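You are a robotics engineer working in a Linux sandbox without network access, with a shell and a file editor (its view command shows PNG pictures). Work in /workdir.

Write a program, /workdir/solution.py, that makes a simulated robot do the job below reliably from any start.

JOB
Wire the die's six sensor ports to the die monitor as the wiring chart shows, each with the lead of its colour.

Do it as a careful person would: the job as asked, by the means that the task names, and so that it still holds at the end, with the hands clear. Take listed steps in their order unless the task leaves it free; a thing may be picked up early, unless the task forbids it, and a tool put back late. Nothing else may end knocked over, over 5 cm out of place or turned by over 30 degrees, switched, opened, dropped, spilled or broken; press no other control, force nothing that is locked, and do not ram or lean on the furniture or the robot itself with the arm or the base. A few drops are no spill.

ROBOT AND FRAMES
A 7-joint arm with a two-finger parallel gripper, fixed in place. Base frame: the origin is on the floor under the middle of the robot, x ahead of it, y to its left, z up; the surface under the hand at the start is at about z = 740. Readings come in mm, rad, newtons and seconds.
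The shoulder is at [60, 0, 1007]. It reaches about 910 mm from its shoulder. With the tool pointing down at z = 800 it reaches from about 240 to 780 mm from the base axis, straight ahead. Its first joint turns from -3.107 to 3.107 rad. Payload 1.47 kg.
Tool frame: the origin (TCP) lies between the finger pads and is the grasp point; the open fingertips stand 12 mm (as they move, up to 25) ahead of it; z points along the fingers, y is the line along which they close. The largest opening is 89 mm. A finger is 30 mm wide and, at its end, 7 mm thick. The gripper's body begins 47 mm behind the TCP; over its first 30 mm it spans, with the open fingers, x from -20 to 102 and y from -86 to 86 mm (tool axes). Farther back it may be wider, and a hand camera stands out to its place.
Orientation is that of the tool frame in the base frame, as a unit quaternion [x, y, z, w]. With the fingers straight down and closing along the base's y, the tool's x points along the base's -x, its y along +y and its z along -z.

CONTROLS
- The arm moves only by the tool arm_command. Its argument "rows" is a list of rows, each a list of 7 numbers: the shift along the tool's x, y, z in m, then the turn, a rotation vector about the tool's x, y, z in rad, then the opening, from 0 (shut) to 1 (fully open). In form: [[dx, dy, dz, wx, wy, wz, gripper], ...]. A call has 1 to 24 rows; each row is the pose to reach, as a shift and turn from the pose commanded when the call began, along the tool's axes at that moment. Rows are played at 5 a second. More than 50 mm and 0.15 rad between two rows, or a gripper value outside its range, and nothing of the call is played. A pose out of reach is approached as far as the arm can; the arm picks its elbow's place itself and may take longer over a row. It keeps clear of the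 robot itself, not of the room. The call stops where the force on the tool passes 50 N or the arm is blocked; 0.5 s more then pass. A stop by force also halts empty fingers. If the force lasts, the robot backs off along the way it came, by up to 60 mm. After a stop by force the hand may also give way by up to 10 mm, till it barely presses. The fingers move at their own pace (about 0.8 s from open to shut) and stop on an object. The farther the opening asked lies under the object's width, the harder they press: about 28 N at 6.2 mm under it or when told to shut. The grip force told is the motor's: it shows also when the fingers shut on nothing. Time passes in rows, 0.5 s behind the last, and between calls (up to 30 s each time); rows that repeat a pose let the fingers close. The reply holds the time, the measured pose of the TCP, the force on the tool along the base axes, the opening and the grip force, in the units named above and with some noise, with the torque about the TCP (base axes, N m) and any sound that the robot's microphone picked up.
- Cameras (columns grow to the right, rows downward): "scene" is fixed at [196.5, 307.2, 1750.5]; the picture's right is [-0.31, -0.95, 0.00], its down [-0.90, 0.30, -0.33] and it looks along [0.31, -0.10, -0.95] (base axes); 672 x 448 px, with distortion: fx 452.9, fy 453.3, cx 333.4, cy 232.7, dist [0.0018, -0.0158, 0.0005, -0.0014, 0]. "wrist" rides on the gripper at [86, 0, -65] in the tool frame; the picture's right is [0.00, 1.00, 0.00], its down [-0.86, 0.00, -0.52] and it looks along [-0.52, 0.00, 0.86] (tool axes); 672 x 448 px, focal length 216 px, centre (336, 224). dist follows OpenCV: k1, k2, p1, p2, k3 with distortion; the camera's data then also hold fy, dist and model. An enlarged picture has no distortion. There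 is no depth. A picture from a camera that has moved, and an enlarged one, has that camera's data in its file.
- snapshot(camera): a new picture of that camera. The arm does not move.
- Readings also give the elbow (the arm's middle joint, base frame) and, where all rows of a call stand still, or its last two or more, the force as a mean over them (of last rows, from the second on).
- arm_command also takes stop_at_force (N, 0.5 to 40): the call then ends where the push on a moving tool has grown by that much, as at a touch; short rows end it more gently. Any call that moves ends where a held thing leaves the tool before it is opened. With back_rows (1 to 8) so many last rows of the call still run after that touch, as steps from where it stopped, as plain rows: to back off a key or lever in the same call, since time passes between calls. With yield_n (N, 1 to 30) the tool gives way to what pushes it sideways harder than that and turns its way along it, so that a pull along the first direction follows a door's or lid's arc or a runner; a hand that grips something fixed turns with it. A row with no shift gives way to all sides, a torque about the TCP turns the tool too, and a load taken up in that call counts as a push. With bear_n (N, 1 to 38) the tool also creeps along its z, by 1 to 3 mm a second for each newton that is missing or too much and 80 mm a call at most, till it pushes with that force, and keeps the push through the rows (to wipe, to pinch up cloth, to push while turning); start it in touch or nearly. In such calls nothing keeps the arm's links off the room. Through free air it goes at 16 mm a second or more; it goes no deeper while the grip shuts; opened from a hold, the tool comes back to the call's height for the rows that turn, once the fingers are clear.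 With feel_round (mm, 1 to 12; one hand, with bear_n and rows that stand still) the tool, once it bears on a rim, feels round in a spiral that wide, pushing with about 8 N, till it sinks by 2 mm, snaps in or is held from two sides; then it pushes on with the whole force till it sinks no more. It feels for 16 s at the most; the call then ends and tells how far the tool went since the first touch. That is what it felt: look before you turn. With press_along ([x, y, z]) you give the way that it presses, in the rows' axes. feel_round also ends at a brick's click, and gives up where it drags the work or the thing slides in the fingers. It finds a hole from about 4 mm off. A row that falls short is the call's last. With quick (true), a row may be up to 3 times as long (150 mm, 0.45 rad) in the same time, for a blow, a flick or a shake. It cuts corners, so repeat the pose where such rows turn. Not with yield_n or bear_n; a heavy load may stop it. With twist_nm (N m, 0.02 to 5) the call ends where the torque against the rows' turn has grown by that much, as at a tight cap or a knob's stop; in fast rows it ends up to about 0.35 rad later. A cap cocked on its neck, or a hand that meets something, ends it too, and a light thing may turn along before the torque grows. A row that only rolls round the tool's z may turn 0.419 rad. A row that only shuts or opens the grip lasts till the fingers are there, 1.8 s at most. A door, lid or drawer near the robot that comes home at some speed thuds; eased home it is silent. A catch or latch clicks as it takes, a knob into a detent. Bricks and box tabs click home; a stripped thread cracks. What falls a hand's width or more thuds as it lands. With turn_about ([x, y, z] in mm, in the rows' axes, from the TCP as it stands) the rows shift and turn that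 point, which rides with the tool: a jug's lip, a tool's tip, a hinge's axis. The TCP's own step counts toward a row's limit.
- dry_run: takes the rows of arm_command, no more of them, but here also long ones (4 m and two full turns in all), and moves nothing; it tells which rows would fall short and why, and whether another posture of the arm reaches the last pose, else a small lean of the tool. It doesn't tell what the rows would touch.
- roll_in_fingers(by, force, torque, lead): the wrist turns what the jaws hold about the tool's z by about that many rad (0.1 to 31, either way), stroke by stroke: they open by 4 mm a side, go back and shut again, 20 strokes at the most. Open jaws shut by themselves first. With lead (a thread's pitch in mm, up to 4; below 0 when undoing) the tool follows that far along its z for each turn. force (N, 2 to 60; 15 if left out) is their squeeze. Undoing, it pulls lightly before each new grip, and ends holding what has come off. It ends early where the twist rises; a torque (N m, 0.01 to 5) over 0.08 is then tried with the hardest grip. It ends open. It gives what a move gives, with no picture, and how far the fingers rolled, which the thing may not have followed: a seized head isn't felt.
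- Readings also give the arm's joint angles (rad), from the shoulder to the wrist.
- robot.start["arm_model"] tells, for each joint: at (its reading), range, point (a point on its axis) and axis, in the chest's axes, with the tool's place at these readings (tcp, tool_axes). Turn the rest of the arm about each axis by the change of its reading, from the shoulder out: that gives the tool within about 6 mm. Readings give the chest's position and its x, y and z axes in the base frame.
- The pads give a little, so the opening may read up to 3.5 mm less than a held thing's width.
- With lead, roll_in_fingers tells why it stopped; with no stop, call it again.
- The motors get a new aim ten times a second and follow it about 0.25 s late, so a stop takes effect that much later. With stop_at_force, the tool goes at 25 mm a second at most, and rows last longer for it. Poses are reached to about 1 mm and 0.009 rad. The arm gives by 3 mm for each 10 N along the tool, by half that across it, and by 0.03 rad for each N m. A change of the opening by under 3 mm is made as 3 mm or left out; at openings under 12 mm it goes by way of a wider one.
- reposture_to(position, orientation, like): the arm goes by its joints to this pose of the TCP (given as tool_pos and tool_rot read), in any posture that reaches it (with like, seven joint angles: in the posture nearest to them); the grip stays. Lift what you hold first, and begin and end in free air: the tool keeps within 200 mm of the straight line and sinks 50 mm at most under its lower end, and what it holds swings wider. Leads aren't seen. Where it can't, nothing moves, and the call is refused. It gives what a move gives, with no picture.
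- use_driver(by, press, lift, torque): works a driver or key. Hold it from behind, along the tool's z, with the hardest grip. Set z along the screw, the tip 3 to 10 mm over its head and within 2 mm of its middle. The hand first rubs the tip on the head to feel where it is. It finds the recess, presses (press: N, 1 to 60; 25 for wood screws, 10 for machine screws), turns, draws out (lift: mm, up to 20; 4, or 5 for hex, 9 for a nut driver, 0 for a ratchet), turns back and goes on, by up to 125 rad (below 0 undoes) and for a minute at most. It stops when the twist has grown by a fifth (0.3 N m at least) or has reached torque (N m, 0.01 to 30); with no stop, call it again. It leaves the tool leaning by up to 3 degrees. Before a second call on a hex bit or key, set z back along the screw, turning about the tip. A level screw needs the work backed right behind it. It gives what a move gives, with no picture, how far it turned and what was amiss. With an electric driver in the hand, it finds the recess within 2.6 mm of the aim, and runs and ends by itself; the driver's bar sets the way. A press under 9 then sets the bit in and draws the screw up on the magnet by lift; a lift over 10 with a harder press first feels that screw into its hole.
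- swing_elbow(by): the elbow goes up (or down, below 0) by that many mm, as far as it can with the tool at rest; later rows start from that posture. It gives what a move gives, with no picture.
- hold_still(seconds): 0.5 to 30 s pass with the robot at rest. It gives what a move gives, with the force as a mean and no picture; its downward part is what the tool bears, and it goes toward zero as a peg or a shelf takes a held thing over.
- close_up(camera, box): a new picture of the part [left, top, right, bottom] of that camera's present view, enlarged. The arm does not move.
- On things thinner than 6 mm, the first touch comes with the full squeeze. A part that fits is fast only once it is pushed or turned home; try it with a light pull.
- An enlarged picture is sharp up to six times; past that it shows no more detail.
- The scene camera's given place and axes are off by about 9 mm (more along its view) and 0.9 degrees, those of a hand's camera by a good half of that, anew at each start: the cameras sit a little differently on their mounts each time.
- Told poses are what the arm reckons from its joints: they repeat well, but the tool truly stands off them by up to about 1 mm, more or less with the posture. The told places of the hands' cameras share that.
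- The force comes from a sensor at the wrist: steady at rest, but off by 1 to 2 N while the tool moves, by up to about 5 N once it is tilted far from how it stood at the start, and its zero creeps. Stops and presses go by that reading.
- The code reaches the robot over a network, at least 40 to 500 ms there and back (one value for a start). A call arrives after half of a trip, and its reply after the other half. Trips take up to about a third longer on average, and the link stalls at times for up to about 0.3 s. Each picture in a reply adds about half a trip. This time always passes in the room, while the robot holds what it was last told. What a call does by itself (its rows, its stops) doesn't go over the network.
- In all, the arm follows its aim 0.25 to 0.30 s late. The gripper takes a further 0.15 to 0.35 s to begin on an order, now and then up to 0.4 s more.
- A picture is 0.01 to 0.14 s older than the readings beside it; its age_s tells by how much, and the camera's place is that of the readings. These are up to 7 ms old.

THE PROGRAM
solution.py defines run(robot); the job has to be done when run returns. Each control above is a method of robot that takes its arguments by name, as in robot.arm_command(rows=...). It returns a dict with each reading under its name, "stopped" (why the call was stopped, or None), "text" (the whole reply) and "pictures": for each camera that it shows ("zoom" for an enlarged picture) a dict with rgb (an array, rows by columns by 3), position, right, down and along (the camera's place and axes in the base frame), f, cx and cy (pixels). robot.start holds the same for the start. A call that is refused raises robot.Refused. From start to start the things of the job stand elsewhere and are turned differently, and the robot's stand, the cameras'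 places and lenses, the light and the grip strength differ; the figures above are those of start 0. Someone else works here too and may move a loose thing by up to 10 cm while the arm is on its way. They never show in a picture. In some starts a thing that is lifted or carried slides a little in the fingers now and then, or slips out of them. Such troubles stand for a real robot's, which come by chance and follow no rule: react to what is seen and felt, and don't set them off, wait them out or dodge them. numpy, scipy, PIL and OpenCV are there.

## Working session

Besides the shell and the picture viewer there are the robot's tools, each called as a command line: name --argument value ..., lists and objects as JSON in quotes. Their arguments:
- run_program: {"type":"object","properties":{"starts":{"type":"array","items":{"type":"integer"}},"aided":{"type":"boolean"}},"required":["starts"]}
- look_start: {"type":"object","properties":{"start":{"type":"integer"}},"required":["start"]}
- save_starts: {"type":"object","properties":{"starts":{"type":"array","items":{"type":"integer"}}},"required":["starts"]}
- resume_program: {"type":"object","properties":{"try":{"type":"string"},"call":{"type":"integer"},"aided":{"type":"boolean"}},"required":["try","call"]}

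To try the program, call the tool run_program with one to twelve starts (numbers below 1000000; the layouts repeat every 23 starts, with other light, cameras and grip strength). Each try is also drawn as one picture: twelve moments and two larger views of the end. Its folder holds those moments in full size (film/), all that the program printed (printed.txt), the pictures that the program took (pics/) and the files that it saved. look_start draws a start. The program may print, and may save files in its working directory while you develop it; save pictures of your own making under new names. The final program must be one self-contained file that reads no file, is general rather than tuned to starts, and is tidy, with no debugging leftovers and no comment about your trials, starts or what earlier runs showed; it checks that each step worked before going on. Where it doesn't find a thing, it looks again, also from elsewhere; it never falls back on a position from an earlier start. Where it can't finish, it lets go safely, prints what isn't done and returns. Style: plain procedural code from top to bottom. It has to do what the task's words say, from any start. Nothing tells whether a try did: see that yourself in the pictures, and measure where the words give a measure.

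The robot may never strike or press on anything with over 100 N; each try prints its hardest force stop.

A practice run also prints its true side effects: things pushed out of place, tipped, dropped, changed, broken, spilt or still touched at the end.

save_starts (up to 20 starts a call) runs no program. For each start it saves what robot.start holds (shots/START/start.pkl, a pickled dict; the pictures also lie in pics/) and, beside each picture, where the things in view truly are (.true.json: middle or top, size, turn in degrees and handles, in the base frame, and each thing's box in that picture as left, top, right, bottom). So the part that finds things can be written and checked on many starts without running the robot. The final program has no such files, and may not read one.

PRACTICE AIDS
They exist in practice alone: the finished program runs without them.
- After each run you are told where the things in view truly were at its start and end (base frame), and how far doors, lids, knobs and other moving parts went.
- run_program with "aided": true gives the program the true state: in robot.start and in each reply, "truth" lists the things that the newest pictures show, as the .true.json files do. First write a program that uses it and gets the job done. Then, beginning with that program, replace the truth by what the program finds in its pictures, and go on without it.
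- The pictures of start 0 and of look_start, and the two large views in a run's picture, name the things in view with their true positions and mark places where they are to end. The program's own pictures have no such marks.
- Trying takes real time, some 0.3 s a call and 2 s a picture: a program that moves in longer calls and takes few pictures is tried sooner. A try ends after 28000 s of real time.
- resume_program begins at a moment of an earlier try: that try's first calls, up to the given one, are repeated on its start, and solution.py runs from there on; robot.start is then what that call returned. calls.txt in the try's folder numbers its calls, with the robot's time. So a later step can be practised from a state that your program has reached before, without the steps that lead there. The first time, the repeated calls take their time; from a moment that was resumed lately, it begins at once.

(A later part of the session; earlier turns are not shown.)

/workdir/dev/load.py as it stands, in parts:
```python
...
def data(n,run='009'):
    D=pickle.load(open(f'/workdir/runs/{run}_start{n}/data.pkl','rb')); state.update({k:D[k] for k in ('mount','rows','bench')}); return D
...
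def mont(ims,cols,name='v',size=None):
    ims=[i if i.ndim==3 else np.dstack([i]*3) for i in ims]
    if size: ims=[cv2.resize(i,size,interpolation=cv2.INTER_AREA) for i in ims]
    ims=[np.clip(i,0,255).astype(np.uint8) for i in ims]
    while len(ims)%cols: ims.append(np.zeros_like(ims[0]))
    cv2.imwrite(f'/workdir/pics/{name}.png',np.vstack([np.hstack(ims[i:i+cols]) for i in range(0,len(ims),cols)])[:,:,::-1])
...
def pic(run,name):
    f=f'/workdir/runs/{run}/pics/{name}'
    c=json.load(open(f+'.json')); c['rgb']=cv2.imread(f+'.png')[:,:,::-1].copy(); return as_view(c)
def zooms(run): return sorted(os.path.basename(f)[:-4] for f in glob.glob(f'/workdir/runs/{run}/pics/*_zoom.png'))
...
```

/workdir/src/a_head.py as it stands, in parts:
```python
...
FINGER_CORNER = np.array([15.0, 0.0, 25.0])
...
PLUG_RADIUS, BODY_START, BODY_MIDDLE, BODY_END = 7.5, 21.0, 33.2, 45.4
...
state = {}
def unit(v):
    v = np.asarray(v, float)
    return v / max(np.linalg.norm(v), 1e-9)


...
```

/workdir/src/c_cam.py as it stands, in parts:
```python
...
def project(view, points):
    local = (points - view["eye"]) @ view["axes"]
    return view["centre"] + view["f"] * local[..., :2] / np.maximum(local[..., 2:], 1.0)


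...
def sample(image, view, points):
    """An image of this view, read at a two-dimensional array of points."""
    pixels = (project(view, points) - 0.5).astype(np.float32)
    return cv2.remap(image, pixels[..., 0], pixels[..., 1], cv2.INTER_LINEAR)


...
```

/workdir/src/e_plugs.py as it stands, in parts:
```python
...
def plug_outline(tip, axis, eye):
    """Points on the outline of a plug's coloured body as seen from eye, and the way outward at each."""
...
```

```bash
cd /workdir && cat src/e_plugs.py dev/load.py && ls runs/014_start8/pics | head -40
```

```text
# ---------------------------------------------------------------- finding plugs
# A plug is a dict of its colour, its pin's tip and the axis that points out of the pin.

def balance(views):
    """Take the colour of the bench, which fills most of these views, for grey."""
    pixels = np.vstack([view["rgb"][::4, ::4].reshape(-1, 3) for view in views]) + 4.0
    state["grey"] = np.median(pixels / pixels[:, 1:2], axis=0).astype(np.float32)


def likeness(rgb, colour):
    """How much each pixel has the colour: 0 to 1, or for white a level that counts only against its surroundings."""
    rgb = cv2.GaussianBlur(rgb.astype(np.float32), (0, 0), 0.7) / state["grey"]
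    hue, saturation, value = cv2.split(cv2.cvtColor(rgb, cv2.COLOR_RGB2HSV))
    saturation = saturation * value / (value + 8)
    if colour == "white":
        warmth = np.clip((rgb[..., 0] - rgb[..., 2]) / (value + 8), -0.08, 0.06)
        return 1.2 * np.log(value + 8) + 6 * warmth - 5 * np.clip(saturation - 0.14, 0, 0.3)
    middle, spread = HUES[colour]
    off = np.abs((hue - middle + 180) % 360 - 180)
    return np.clip((saturation - 0.1) / 0.4, 0, 1) * np.clip((spread - off) / 4, 0, 1)


def colour_map(rgb, colour):
    """Where a level picture of 1 mm a pixel shows a lead's colour, from 0 to 1."""
    level = likeness(rgb, colour)
    if colour != "white":
        return level
    ground = np.maximum(level, likeness(np.dstack([rgb.min(axis=2)] * 3), colour))
    ground = cv2.medianBlur(np.clip(ground * 35, 0, 255).astype(np.uint8), 51) / np.float32(35)
    return np.clip((level - ground - 0.12) / 0.3, 0, 1)


def plug_pattern():
    """Points (along the axis from the body's middle, across) and weights that tell a lying plug from the rest."""
    parts = (((-10, 10), (-4, 0, 4), 0.7), ((-34, -16), (0,), 0.4), ((-34, -22), (-8, 8), -0.3),
             ((-10, 10), (-14, 14), -0.4), ((20, 32), (-3, 3), -0.4))
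    points = [[(a, b) for a in np.linspace(*along, 6) for b in across] for along, across, _ in parts]
    return np.vstack(points), np.concatenate([[part[2] / len(p)] * len(p) for part, p in zip(parts, points)])


def spot_plugs(shown, grid, colour):
    """The plugs in a colour map over a level grid, the likeliest first."""
    thick = cv2.GaussianBlur(shown, (0, 0), 4.5)
    pattern, weights = plug_pattern()
    turns = np.arange(0, 2 * np.pi, 7.5 * DEG)
    turned = (pattern @ [1, 1j]) * np.exp(1j * turns)[:, None]
    shifts = (np.arange(-6, 7, 2)[:, None] + 1j * np.arange(-4, 5, 2)).ravel() * np.exp(1j * turns)[:, None]
    found = []
    for i, j in np.argwhere((thick == ndimage.maximum_filter(thick, 21)) & (thick > 0.5)):
        if any(np.linalg.norm(grid[i, j] - body_of(plug)) < 12 for plug in found):
            continue
        offsets = shifts[:, :, None] + turned[:, None]
        scores = ndimage.map_coordinates(shown, [i - offsets.real, j - offsets.imag], order=1) @ weights
        k, m = np.unravel_index(scores.argmax(), scores.shape)
        if scores[k, m] > 0.55:
            axis = heading(turns[k])
            tip = grid[i, j] + [shifts[k, m].real, shifts[k, m].imag, 0] + BODY_MIDDLE * axis
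            found.append({"colour": colour, "tip": tip, "axis": axis, "score": scores[k, m]})
    found.sort(key=lambda plug: -plug["score"])
    return [plug for k, plug in enumerate(found)
            if all(np.linalg.norm(body_of(plug) - body_of(other)) > 14 for other in found[:k])]


def body_of(plug):
    return plug["tip"] - BODY_MIDDLE * plug["axis"]


def plug_outline(tip, axis, eye):
    """Points on the outline of a plug's coloured body as seen from eye, and the way outward at each."""
    aside = np.cross(axis, eye - tip)
    graze = np.arccos(min(PLUG_RADIUS / np.linalg.norm(aside), 1))
    aside = unit(aside)
    facing = np.cross(aside, axis)
    rear = 0.5 + np.clip((tip - BODY_END * axis - eye) @ axis / 25, -1, 1) / 2
    sides = np.linspace(BODY_START + 2.5, BODY_END - 2.5, 6)
    back = np.r_[sides, sides, [BODY_START] * 7, [BODY_END] * 4]
    turn = np.r_[[graze] * 6, [-graze] * 6, np.linspace(-0.9, 0.9, 7),
                 np.array([0.85, 1.05, -0.85, -1.05]) * (1 - 2 * round(rear)) + np.pi * round(rear)]
    radial = np.outer(np.cos(turn), facing) + np.outer(np.sin(turn), aside)
    radius = PLUG_RADIUS - np.r_[[0] * 12, [0.3] * 7, [0.6] * 4]
    outward = np.vstack([radial[:12], [axis] * 7, [-axis] * 4])
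    return tip - np.outer(back, axis) + radial * radius[:, None], outward


def fit_outline(views, colour, place, spread, reaches=(5.0, 3.0, 1.5)):
    """Fit a plug's outline to the edges of its colour in the views.

    place(x) gives the plug's tip and axis for the unknowns x, whose likely size is spread.
    Gives the tip, the axis and the share of the outline that lies on an edge.
    """
    levels = [likeness(view["rgb"], colour) for view in views]
    guess = np.zeros(len(spread))
    for reach in reaches:
        edges = []
        for view, level in zip(views, levels):
            points, outward = plug_outline(*place(guess), view["eye"])
            pixels = project(view, points)
            normals = project(view, points + outward) - pixels
            normals /= np.linalg.norm(normals, axis=1, keepdims=True) + 1e-9
            scale = view["f"] / ((points[0] - view["eye"]) @ view["axes"][:, 2])
            spacing = max(0.12, 0.4 / scale)
            steps = np.arange(-reach - 1, reach + 1, spacing)
            lines = pixels[:, None] + normals[:, None] * steps[:, None] * scale - 0.5
            profiles = ndimage.map_coordinates(level, [lines[..., 1], lines[..., 0]], order=1, mode="nearest")
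            drops = -ndimage.gaussian_filter1d(profiles, 2.5, axis=1, order=1) * 6.3
            best = (drops * np.exp(-0.5 * (steps / reach) ** 2)).argmax(axis=1)
            weights = np.clip(drops[np.arange(len(best)), best] / 0.2 - 0.25, 0, 1) * min(1.0, scale / 3)
            edges.append((view, pixels + normals * steps[best, None] * scale, normals / scale, weights))

        def gaps(x):
            return [((project(view, plug_outline(*place(x), view["eye"])[0]) - pixels) * normals).sum(axis=1)
                    for view, pixels, normals, _ in edges]

        def misses(x):
            return np.concatenate([*(gap * edge[3] for gap, edge in zip(gaps(x), edges)), 0.3 * x / spread])

        guess = least_squares(misses, guess, loss="cauchy", f_scale=0.2 * reach, x_scale=spread, max_nfev=15).x
    _, _, normals, weights = edges[-1]
    fitting = (np.abs(gaps(guess)[-1]) < 0.5 + 0.5 * np.linalg.norm(normals, axis=1)) & (weights > 0.3 * weights.max())
    return *place(guess), fitting.mean()


def fit_lying(views, plug, rise=0.3):
    """A plug on the bench, placed exactly; rise is how far it may be from lying flat."""
    middle, bearing, pitch = body_of(plug), azimuth(plug["axis"]), np.arcsin(plug["axis"][2])

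    def place(x):
        axis = heading(bearing + x[3]) * np.cos(pitch + x[4]) + UP * np.sin(pitch + x[4])
        return middle + x[:3] + BODY_MIDDLE * axis, axis

    tip, axis, share = fit_outline(views, plug["colour"], place, np.array([8, 8, rise, 0.3, rise / 60]))
    return dict(plug, tip=tip, axis=axis, share=share)


import glob,pickle,sys,os
src=''.join(open(f).read() for f in sorted(glob.glob('/workdir/src/*.py')))
exec(compile(src,'src','exec'))
np.set_printoptions(precision=2, suppress=True, linewidth=200)
_s=pickle.load(open('/workdir/shots/0/start.pkl','rb'))
state.update(model={k: np.array(v, float) for k, v in _s["arm_model"].items()},chest=np.array(_s["chest position"], float),mount=np.zeros(6),bench=740.)
def data(n,run='009'):
    D=pickle.load(open(f'/workdir/runs/{run}_start{n}/data.pkl','rb')); state.update({k:D[k] for k in ('mount','rows','bench')}); return D
STARTS=[0,11,13,14,15,16,17,18,19,21,22,29]
def mont(ims,cols,name='v',size=None):
    ims=[i if i.ndim==3 else np.dstack([i]*3) for i in ims]
    if size: ims=[cv2.resize(i,size,interpolation=cv2.INTER_AREA) for i in ims]
    ims=[np.clip(i,0,255).astype(np.uint8) for i in ims]
    while len(ims)%cols: ims.append(np.zeros_like(ims[0]))
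    cv2.imwrite(f'/workdir/pics/{name}.png',np.vstack([np.hstack(ims[i:i+cols]) for i in range(0,len(ims),cols)])[:,:,::-1])
import json
def pic(run,name):
    f=f'/workdir/runs/{run}/pics/{name}'
    c=json.load(open(f+'.json')); c['rgb']=cv2.imread(f+'.png')[:,:,::-1].copy(); return as_view(c)
def zooms(run): return sorted(os.path.basename(f)[:-4] for f in glob.glob(f'/workdir/runs/{run}/pics/*_zoom.png'))
def true_plugs(D):
    out=[]
    for t in D['truth']:
        if not t['name'].endswith('plug'): continue
        c=np.array(t['centre']); lead=[l for l in D['truth'] if l['name']==t['name'].replace('plug','lead')][0]
        y=t['yaw']*DEG; d=np.array([-np.sin(y),np.cos(y),0]); d*=np.sign(d@(c-np.array(lead['centre'])))
        out.append((t['name'].split()[0],c,d))
    return out
000_scene.json
000_scene.png
000_wrist.json
000_wrist.png
003_zoom.json
003_zoom.png
007_zoom.json
007_zoom.png
011_zoom.json
011_zoom.png
015_zoom.json
015_zoom.png
020_zoom.json
020_zoom.png
023_zoom.json
023_zoom.png
027_zoom.json
027_zoom.png
031_zoom.json
031_zoom.png
036_zoom.json
036_zoom.png
037_zoom.json
037_zoom.png
039_zoom.json
039_zoom.png
041_zoom.json
041_zoom.png
046_zoom.json
046_zoom.png
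047_zoom.json
047_zoom.png
052_zoom.json
052_zoom.png
060_zoom.json
060_zoom.png
067_zoom.json
067_zoom.png
068_zoom.json
068_zoom.png
```

```bash
cd /workdir && cat src/d_ports.py src/g_bench.py
```

```text
# ---------------------------------------------------------------- ports

def find_rings(view, middle, half_x, half_y, spacing=0.7):
    """The rings of the free ports on the level of middle, as (point, how yellow it is around)."""
    grid = level_grid(middle, half_x, half_y, spacing)
    top = sample(view["rgb"], view, grid).astype(np.float32)
    n = int((PORT_RADIUS + 4) / spacing)
    radius = np.hypot(*np.mgrid[-n:n + 1, -n:n + 1]) * spacing
    ring = np.clip((PORT_RADIUS - radius) / spacing + 0.5, 0, 1) * np.clip((radius - 6) / spacing + 0.5, 0, 1)
    match = cv2.matchTemplate(top[..., 2], ring.astype(np.float32), cv2.TM_CCOEFF_NORMED)
    peaks = (match == ndimage.maximum_filter(match, n)) & (match > 0.68)
    rings = []
    for i, j in np.argwhere(peaks[1:-1, 1:-1]) + 1:
        fine = [0.5 * (a - c) / min(a - 2 * b + c, -1e-6) for a, b, c in (match[i - 1:i + 2, j], match[i, j - 1:j + 2])]
        red, _, blue = np.median(top[i:i + 2 * n + 1, j:j + 2 * n + 1][radius > PORT_RADIUS + 2], axis=0)
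        rings.append((grid[i + n, j + n] - spacing * np.array([*fine, 0]), (red - blue) / (red + blue + 20)))
    return rings


def row_ports(row):
    """The six ports of a row (x, y, z, bearing of its back, rise to the left), from left to right."""
    return row[:3] + np.outer(2.5 - np.arange(6), heading(row[3] + np.pi / 2) + row[4] * UP) * PORT_PITCH


def find_rows(rings):
    """The die's and the monitor's row of ports among the rings, as far as all six are seen."""
    rows = {}
    for name, yellow in (("die", True), ("monitor", False)):
        points = np.array([point for point, tint in rings if (tint > 0.25) == yellow])
        for left in points:
            for right in points:
                span = left - right
                if span[1] > 0 and abs(np.linalg.norm(span) / (5 * PORT_PITCH) - 1) < 0.08:
                    even = np.linspace(left, right, 6)
                    if np.linalg.norm(even[:, None] - points, axis=2).min(axis=1).max() < 3:
                        rows[name] = np.array([*(left + right) / 2, azimuth(span) - np.pi / 2, 0.0])
    return rows


def sight_ports(view, name):
    """The ports of a box that a view shows near their known places, as (index, point)."""
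    ports = row_ports(state["rows"][name])
    sightings = []
    for point, tint in find_rings(view, state["rows"][name][:3], 75, 135):
        misses = np.linalg.norm(ports - point, axis=1)
        if misses.min() < 0.45 * PORT_PITCH and (tint > 0.25) == (name == "die"):
            sightings.append((misses.argmin(), point))
    return sightings


def calibrate(views):
    """Fit the camera's mount and both rows to the ports seen from several sides. Gives the usual miss."""
    names = list(state["rows"])
    seen = []
    for view in views:
        for k, name in enumerate(names):
            sightings = sight_ports(view, name)
            if len(sightings) >= 2:
                seen.append((view, k, [i for i, _ in sightings], project(view, np.array([p for _, p in sightings]))))

    def misses(guess):
        parts = [guess[:3] * 0.15, guess[3:6] * 80, guess[10::5] * 10]
        for view, k, indices, pixels in seen:
            ports = row_ports(guess[6 + 5 * k:11 + 5 * k])[indices]
            scale = np.linalg.norm(ports - view["eye"], axis=1, keepdims=True) / view["f"]
            parts.append(((project(corrected(view, guess[:6]), ports) - pixels) * scale).ravel())
        return np.concatenate(parts)

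    fit = least_squares(misses, np.concatenate([state["mount"], *state["rows"].values()]), loss="soft_l1",
                        f_scale=0.7, x_scale="jac")
    state["mount"] = fit.x[:6]
    state["rows"] = {name: fit.x[6 + 5 * k:11 + 5 * k] for k, name in enumerate(names)}
    state["bench"] = min(row[2] for row in state["rows"].values()) - BOX_HEIGHT
    return np.percentile(np.abs(fit.fun), 75) if len(seen) >= len(views) else np.inf


def free_ports(name):
    return sorted(ports[name] for colour, ports in state["wiring"].items() if (colour, name) not in state["plugged"])


def track_row(name, view, slack):
    """Follow a box by the rings of its free ports, if it stands more than slack off. True if they show its place."""
    row, free = state["rows"][name], free_ports(name)
    rings = np.array([point[0] + 1j * point[1] for point, tint in find_rings(view, row[:3], 140, 220)
                      if (tint > 0.25) == (name == "die")])
    if not free or not len(rings):
        return False
    along = 1j * (2.5 - np.array(free)) * PORT_PITCH
    middle, turn = row[0] + 1j * row[1], np.exp(1j * row[3])
    turns = [turn] + [(a - b) / (along[0] - along[-1]) for a in rings for b in rings if a != b and len(free) > 1]
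    places = [(middle, turn)] + [(ring - t / abs(t) * along[0], t / abs(t)) for t in turns for ring in rings
                                 if abs(t / turn - 1) < 0.7]
    best = None
    for centre, way in places:
        gaps = rings - (centre + way * along)[:, None]
        gaps = gaps[np.arange(len(free)), np.abs(gaps).argmin(axis=1)]
        seen = np.abs(gaps) < 7
        moved = abs(centre - middle) + 100 * abs(way - turn)
        if seen.any() and (moved == 0 or seen.all()) and moved < 190 and (not best or seen.sum() - moved / 200 > best[0]):
            best = (seen.sum() - moved / 200, centre, way, along[seen], (centre + way * along + gaps)[seen])
    if not best:
        return False
    _, centre, way, along, found = best
    if np.ptp(along.imag) > 1.5 * PORT_PITCH:
        way = np.exp(1j * np.angle(np.vdot(along - along.mean(), found)))
    centre = (found - way * along).mean()
    if abs(centre - middle) + 60 * abs(way - turn) > slack:
        state["rows"][name] = np.array([centre.real, centre.imag, row[2], np.angle(way), row[4]])
    return True


def box_frame(name, points):
    """Points as (behind the row, to its left, over the bench)."""
    row = state["rows"][name]
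    return (points - [*row[:2], state["bench"]]) @ np.column_stack([heading(row[3]), heading(row[3] + np.pi / 2), UP])


def box_gap(points):
    """How far points are from the boxes, the plugs that stand in them and the chart behind them."""
    gap = boxes_middle()[0] + 90 - points[..., 0] + np.clip(np.abs(points[..., 1] - boxes_middle()[1]) - 330, 0, None)
    for name, (front, back, half) in BOXES.items():
        local = box_frame(name, points)
        solids = [([front, -half, 0], [back, half, BOX_HEIGHT])]
        if any(box == name for _, box in state["plugged"]):
            solids.append(([-8, -100, 0], [8, 100, BOX_HEIGHT + 70]))
        for low, high in solids:
            gap = np.minimum(gap, np.linalg.norm(local - np.clip(local, low, high), axis=-1))
    return gap


def boxes_middle():
    return np.mean([row[:3] for row in state["rows"].values()], axis=0)


def row_corners(name):
    return np.vstack([around(port, 28) for port in row_ports(state["rows"][name])[[0, 5]]])


def find_boxes():
    """Look down on the bench until both rows of ports are found. Gives the views that showed them."""
    level = state["bench"] + BOX_HEIGHT
    for x, y, lean in ((430, 120, 10), (500, 250, 5), (500, 0, 5), (380, 170, 0)):
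        if not swing_to(*viewing_pose(np.array([x, y, level + 400]), 0, lean * DEG)):
            continue
        settle()
        rows, views = {}, []
        for aside in (50, 250, -150):
            middle = np.array([x + 220, y + aside, level])
            views.append(picture_of(around(middle, 200), 2.0))
            rows = {**find_rows(find_rings(views[-1], middle, 260, 350, 1.0)), **rows}
            if len(rows) == 2:
                state["rows"] = rows
                return views
    return []


def survey_ports():
    """Find both boxes, then view their ports from several sides to calibrate the hand camera."""
    for _ in range(2):
        views = find_boxes()
        if not views:
            continue
        for name, yaw, lean, eye in (("die", 80, -45, (-50, 120, 250)), ("die", -90, -45, (-50, -120, 250)),
                                     ("die", 0, -25, (-30, 0, 230)), ("die", 0, 28, (-110, 0, 180)),
                                     ("monitor", 0, 28, (-110, -40, 180)), ("monitor", 0, -5, (-110, -120, 230)),
                                     ("monitor", -80, -35, (-90, -100, 240))):
            poses = [viewing_pose(state["rows"][name][:3] + eye + [shift, 0, 0], yaw * DEG, lean * DEG)
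                     for shift in (0, -50, 50, -100)]
            if any(swing_to(*pose) for pose in poses):
                settle()
                views.append(picture_of(row_corners(name)))
        if len(views) >= 5:
            calibrate(views)
            if calibrate([corrected(view) for view in views]) < 1.5:
                return True
    return False


# ---------------------------------------------------------------- what lies on the bench

def open_ends(colour):
    """The boxes that a lead is still to be plugged into."""
    return [name for name in BOXES if (colour, name) not in state["plugged"]]


def port_of(colour, name):
    return row_ports(state["rows"][name])[state["wiring"][colour][name]]


def bench_in(view, grid):
    """Which points of a level grid a view shows, with no box in the way."""
    hidden = np.zeros(view["rgb"].shape[:2], np.uint8)
    for name, (front, back, half) in BOXES.items():
        row = state["rows"][name]
        corners = np.array([row[:3] + a * heading(row[3]) + b * heading(row[3] + np.pi / 2) - c * UP
                            for a in (front, back) for b in (-half, half) for c in (0, BOX_HEIGHT)])
        if ((corners - view["eye"]) @ view["axes"][:, 2]).min() > 20:
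            cv2.fillConvexPoly(hidden, cv2.convexHull(project(view, corners).astype(np.int32)), 255)
    return sample(255 - hidden, view, grid) == 255


def map_leads(views, grid):
    """The unfinished leads in a level grid of 1 mm: their colour maps, their plugs and the room around them."""
    top, seen = np.zeros(grid.shape, np.uint8), np.zeros(grid.shape[:2], bool)
    for view in views:
        shown = sample(np.full(view["rgb"].shape[:2], 255, np.uint8), view, grid) == 255
        top[shown], seen[shown] = sample(view["rgb"], view, grid)[shown], bench_in(view, grid)[shown]
    seen &= grid[..., 0] > state["front"] - 25
    top[~seen] = np.median(top[seen], axis=0) if seen.any() else 0
    scene = {"grid": grid, "masks": {}, "plugs": {}, "pieces": {}}
    for colour in filter(open_ends, COLOURS):
        shown = colour_map(top, colour) * seen
        scene["plugs"][colour] = spot_plugs(shown, grid, colour)[:len(open_ends(colour))]
        mask = cv2.morphologyEx((shown > 0.5).astype(np.uint8), cv2.MORPH_OPEN, np.ones((3, 3)))
        _, labels, stats, _ = cv2.connectedComponentsWithStats(mask)
        long = np.flatnonzero(stats[1:, 2:4].max(axis=1) > 22) + 1
        scene["masks"][colour], scene["pieces"][colour] = np.isin(labels, long), len(long)
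    scene["room"] = {}
    for colour in scene["masks"]:
        others = sum((mask for other, mask in scene["masks"].items() if other != colour), np.zeros(seen.shape))
        scene["room"][colour] = cv2.distanceTransform((others == 0).astype(np.uint8), cv2.DIST_L2, 3)
    return scene


def room_at(scene, colour, points):
    """How far points on the bench are from the leads of other colours."""
    cells = np.moveaxis((scene["grid"][0, 0] - points)[..., :2], -1, 0)
    return ndimage.map_coordinates(scene["room"][colour], cells.reshape(2, -1), order=1, cval=99).reshape(cells.shape[1:])


def survey_bench(aside=0.0):
    """Look down on the whole bench from over its middle, or from so far to the left of it."""
    middle = boxes_middle()
    eye = middle + [-200, aside, 400]
    set_opening(FULL_OPENING)
    if not any(swing_to(*viewing_pose(eye + shift, -outward(eye), -9 * DEG))
               for shift in ([0, 0, 0], [-40, -aside / 3, -30], [30, 0, -40])):
        return None
    settle()
    halves = [middle + [-140, side, -BOX_HEIGHT] for side in (-270, 270)]
    views = [picture_of([half + [270, 290, 0], half - [230, 290, 0]]) for half in halves]
    if "grey" not in state:
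        balance(views)
    for name, view in zip(BOXES, views):
        track_row(name, view, 8.0)
    return map_leads(views, level_grid([middle[0] - 150, middle[1], state["bench"] + PLUG_RADIUS], 260, 560, 1.0))
```

```bash
cd /workdir && grep -n close_up runs/014_start8/calls.txt | head -30 | cut -c1-200; cat > /tmp/t.py <<'E'
exec(open('/workdir/dev/load.py').read())
z=zooms('014_start8'); print(z[:40])
mont([pic('014_start8',n)['rgb'] for n in z[11:23]],4,size=(448,299))
E
python3 /tmp/t.py
```

```text
3:3 5.4 s close_up
6:6 9.8 s close_up
9:9 15.9 s close_up
12:12 20.6 s close_up
16:16 26.5 s close_up
19:19 29.9 s close_up
22:22 34.0 s close_up
25:25 38.5 s close_up
29:29 43.7 s close_up
30:30 44.1 s close_up
32:32 48.4 s close_up
33:33 49.0 s close_up
37:37 55.4 s close_up
38:38 55.9 s close_up
42:42 63.6 s close_up
48:48 74.3 s close_up
53:53 89.1 s close_up
54:54 89.5 s close_up
74:74 136.6 s close_up
75:75 137.0 s close_up
92:92 178.1 s close_up
93:93 178.5 s close_up
105:105 208.7 s close_up
106:106 209.2 s close_up
110:110 216.4 s close_up
116:116 226.7 s close_up
121:121 242.4 s close_up
122:122 242.8 s close_up
142:142 289.2 s close_up
143:143 289.6 s close_up
['003_zoom', '007_zoom', '011_zoom', '015_zoom', '020_zoom', '023_zoom', '027_zoom', '031_zoom', '036_zoom', '037_zoom', '039_zoom', '041_zoom', '046_zoom', '047_zoom', '052_zoom', '060_zoom', '067_zoom', '068_zoom', '093_zoom', '094_zoom', '1000_zoom', '1006_zoom', '1007_zoom', '1027_zoom', '1028_zoom', '1045_zoom', '1046_zoom', '1059_zoom', '1060_zoom', '1064_zoom', '1070_zoom', '1075_zoom', '1076_zoom', '1093_zoom', '1094_zoom', '1106_zoom', '1107_zoom', '1112_zoom', '1118_zoom', '1123_zoom']
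```

View /workdir/pics/v.png

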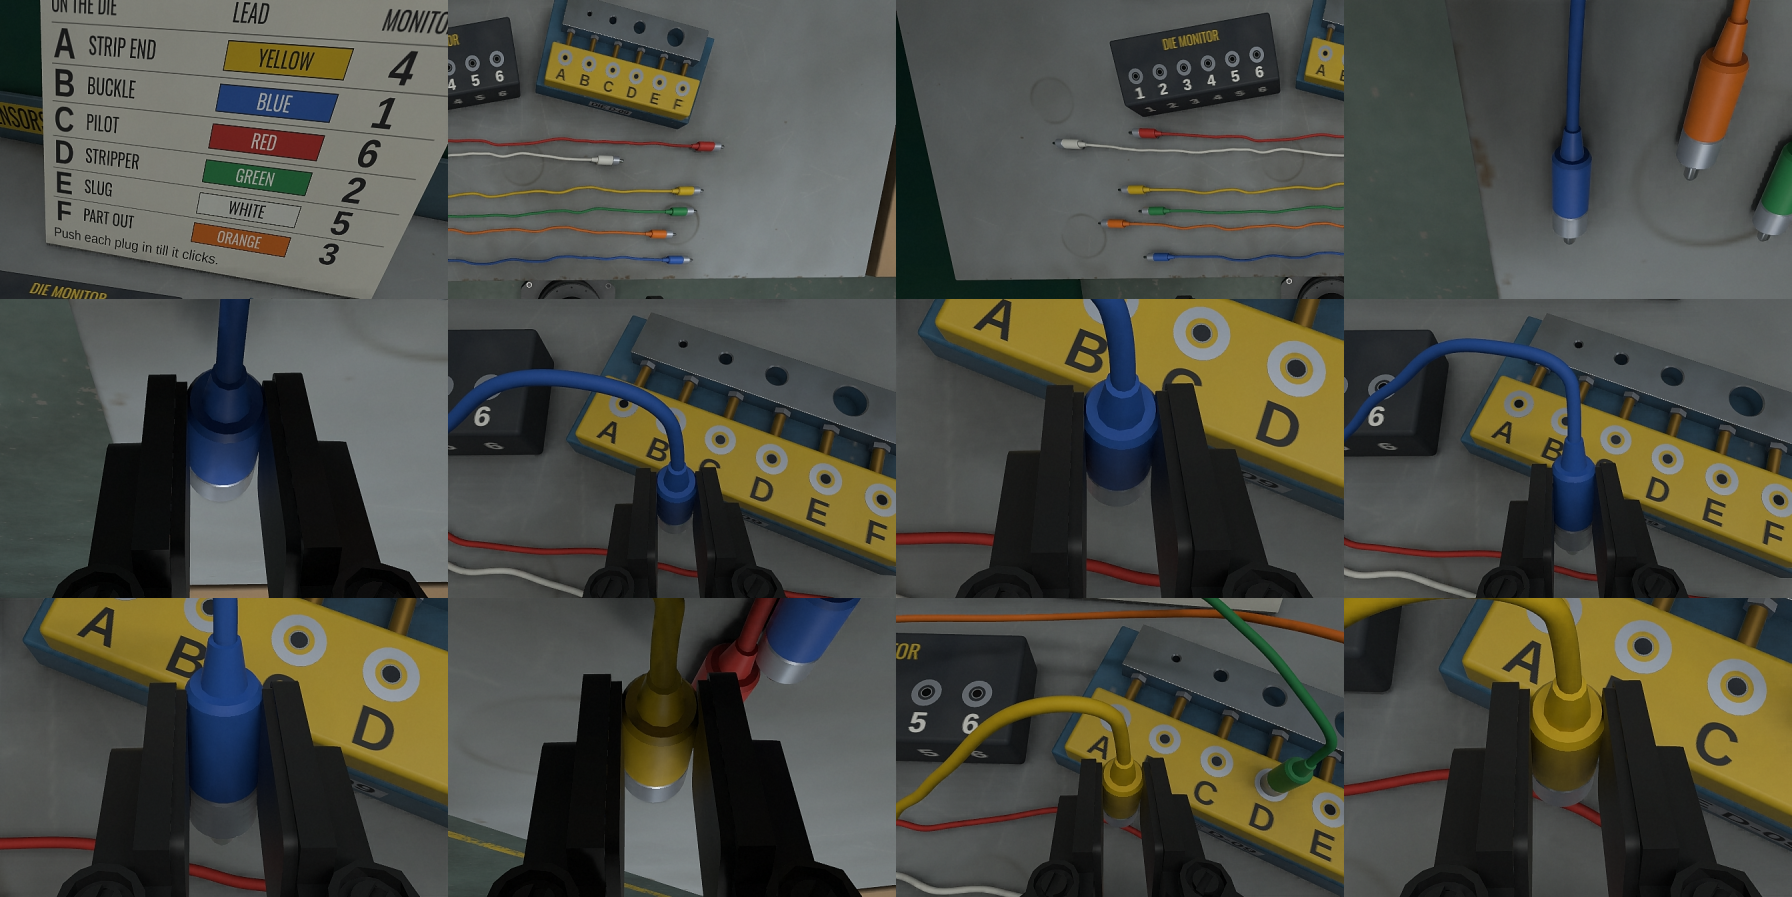

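```bash
cd /workdir && cat > /tmp/t.py <<'E'
exec(open('/workdir/dev/load.py').read())
snaps,cam,model=pickle.load(open('/workdir/runs/014_start8/snaps.pkl','rb'))
state.update(snaps[53]); state['camera']=cam
print(state['mount'], state['held'], cam[0], cam[1])
ims=[]
def draw(view,pos,axes,tip,ax,col,im):
    p,_=plug_outline(pos+axes@tip,axes@ax,view['eye'])
    for q in project(view,p): cv2.circle(im,(int(q[0]),int(q[1])),2,col,-1)
for n,g in (('060_zoom',([-23.8,-0.6,41.1],[-0.79,-0.02,0.61])),('068_zoom',([-28.6,-1.3,44.9],[-0.81,-0.05,0.58])),('094_zoom',([-22.3,-0.1,34.7],[-0.81,-0.01,0.59]))):
    view=pic('014_start8',n); im=view['rgb'].copy()
    im=np.clip(im*1.8,0,255).astype(np.uint8)
    offset,axes,_=cam; axes=view['told'][1]@axes.T; pos=view['told'][0]-axes@offset
    held=state['held']
    axis = np.array([-np.cos(held["tilt"]), 0, np.sin(held["tilt"])])
    across = np.array([-axis[2], 0, axis[0]])
    middle = FINGER_CORNER + (held["back"] - BODY_MIDDLE) * axis + (PLUG_RADIUS - 1.3) * across
    print(middle+BODY_MIDDLE*axis,axis, axes.T@(view['eye']-pos))
    draw(view,pos,axes,middle+BODY_MIDDLE*axis,axis,(255,0,0),im)
    draw(view,pos,axes,np.array(g[0]),unit(g[1]),(0,255,0),im)
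    ims.append(im)
mont(ims,3)
E
python3 /tmp/t.py; python3 - <<'E'
import pickle
D=pickle.load(open('/workdir/runs/009_start0/data.pkl','rb'))
for t in D['truth'][:6]: print(t)
E
```

```text
{'name': 'yellow lead', 'centre': [527.0, 75.0, 743.0], 'corners': [[536.0, 321.0, 747.0], [518.0, -170.0, 747.0], [518.0, -170.0, 747.0], [536.0, 321.0, 747.0]], 'top_z': 747.0}
{'name': 'yellow plug', 'centre': [537.0, 347.0, 747.0], 'size': [15.0, 15.0, 56.0], 'yaw': -2.0, 'tilt': 90, 'foot_top_z': [740.0, 755.0]}
{'name': 'yellow plug', 'centre': [517.0, -196.0, 747.0], 'size': [15.0, 15.0, 56.0], 'yaw': 178.0, 'tilt': 90, 'foot_top_z': [740.0, 755.0]}
{'name': 'blue lead', 'centre': [430.0, 137.0, 743.0], 'corners': [[430.0, 363.0, 747.0], [430.0, -89.0, 747.0], [430.0, -89.0, 747.0], [430.0, 363.0, 747.0]], 'top_z': 747.0}
{'name': 'blue plug', 'centre': [430.0, 389.0, 747.0], 'size': [15.0, 15.0, 56.0], 'yaw': -180.0, 'tilt': 90, 'foot_top_z': [740.0, 755.0]}
{'name': 'blue plug', 'centre': [430.0, -114.0, 747.0], 'size': [15.0, 15.0, 56.0], 'yaw': 0.0, 'tilt': 90, 'foot_top_z': [740.0, 755.0]}Traceback (most recent call last):
  File "/tmp/t.py", line 3, in <module>
    state.update(snaps[53]); state['camera']=cam
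                 ~~~~~^^^^
KeyError: 53
```

View /workdir/pics/v.png

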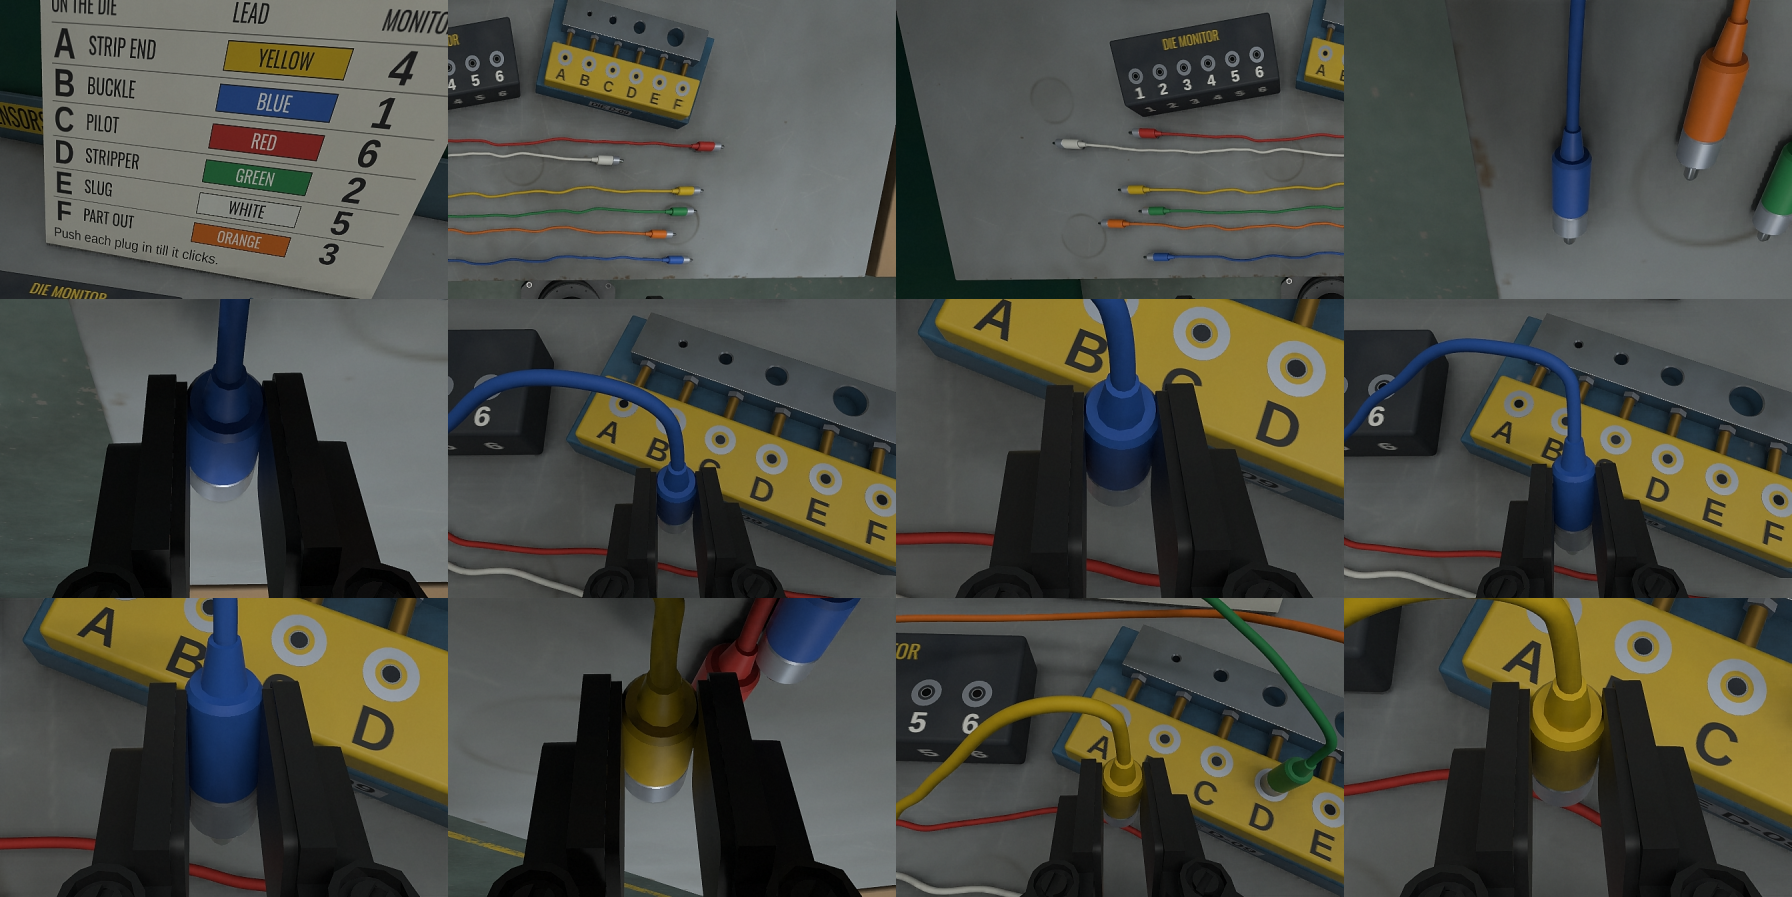

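```bash
cd /workdir && sed -i 's/snaps\[53\]/snaps[52]/' /tmp/t.py && python3 /tmp/t.py
```

```text
[-4.82  2.45 -6.17 -0.    0.    0.02] {'colour': 'blue', 'tip': array([ 362.05, -110.76,  746.81]), 'axis': array([-0.  , -1.  ,  0.01]), 'score': np.float64(1.1), 'share': np.float64(1.0), 'tilt': 0.4363323129985824, 'back': 44.0, 'height': np.float64(0.523272963073623)} [ 86.53   0.9  -63.73] [[-0.   -0.86 -0.52]
 [ 1.   -0.   -0.  ]
 [-0.   -0.52  0.86]]
[-27.5    0.    37.98] [-0.91  0.    0.42] [ 87.63  -3.92 -70.28]
[-27.5    0.    37.98] [-0.91  0.    0.42] [ 87.63  -3.93 -70.28]
[-27.5    0.    37.98] [-0.91  0.    0.42] [ 87.63  -3.92 -70.28]
```

View /workdir/pics/v.png

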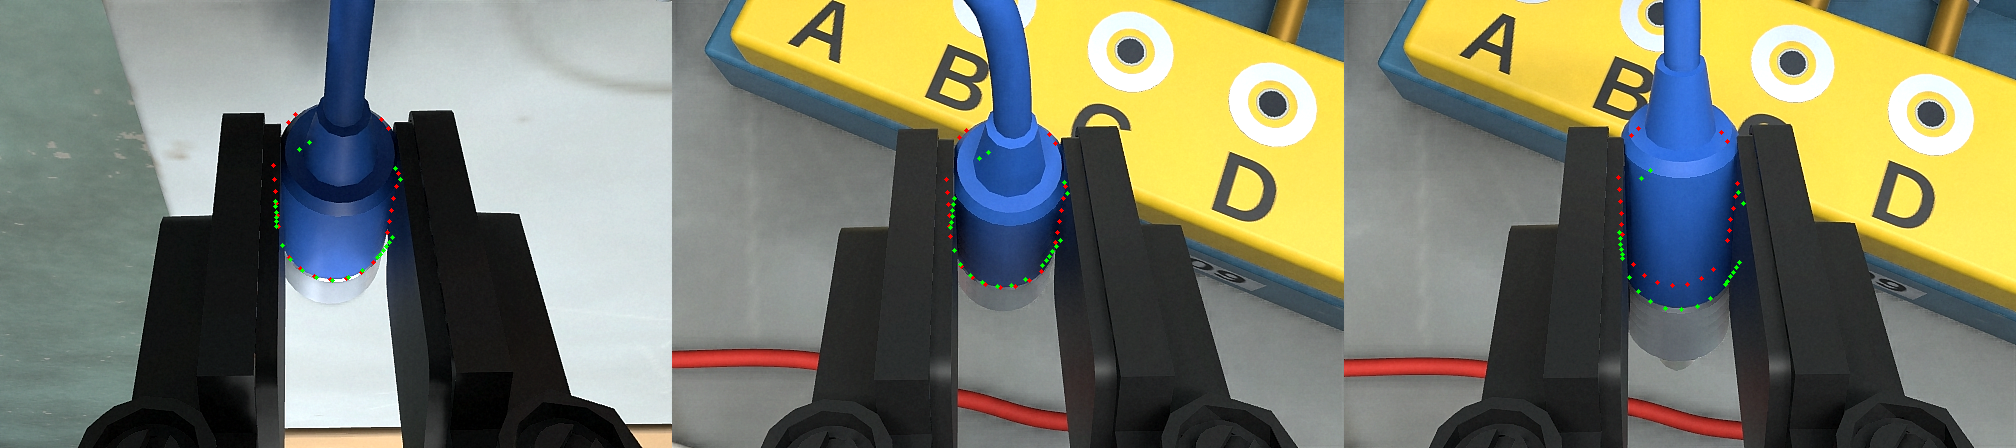

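```bash
cd /workdir && cat > /tmp/t.py <<'E'
exec(open('/workdir/dev/load.py').read())
snaps,cam,model=pickle.load(open('/workdir/runs/014_start8/snaps.pkl','rb'))
state.update(snaps[52]); state['camera']=cam
view=pic('014_start8','052_zoom')
h=state['held']
ax=h['axis']; aside=unit(np.cross(ax,view['eye']-h['tip']))
print('eye rel', (view['eye']-h['tip'])@ax, np.linalg.norm(np.cross(ax,view['eye']-h['tip'])))
b=np.arange(-5,75,0.05); a=np.arange(-12,12,0.05)
pts=h['tip']-b[None,:,None]*ax+a[:,None,None]*aside
im=sample(view['rgb'],view,pts); im=np.clip(im*2.0,0,255).astype(np.uint8)
for k in range(0,75,5):
    x=int((k+5)/0.05); cv2.line(im,(x,0),(x,20),(255,0,0),1); cv2.putText(im,str(k),(x-8,35),0,0.5,(255,0,0))
for k in range(-10,11,1):
    y=int((k+12)/0.05); cv2.line(im,(0,y),(20,y),(255,0,0),1); cv2.line(im,(1580,y),(1600,y),(255,0,0),1)
v2=pic('014_start8','094_zoom')['rgb'][20:400,230:450]
v3=pic('014_start8','068_zoom')['rgb'][20:400,230:450]
v4=pic('014_start8','060_zoom')['rgb'][20:400,230:450]
low=cv2.resize(np.clip(np.hstack([v2,v3,v4])*2.2,0,255).astype(np.uint8),(1600,921),interpolation=cv2.INTER_CUBIC)
cv2.imwrite('/workdir/pics/v.png',np.vstack([im,low])[:,:,::-1])
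E
python3 /tmp/t.py
```

```text
eye rel -150.98226401253254 153.96755864451265
```

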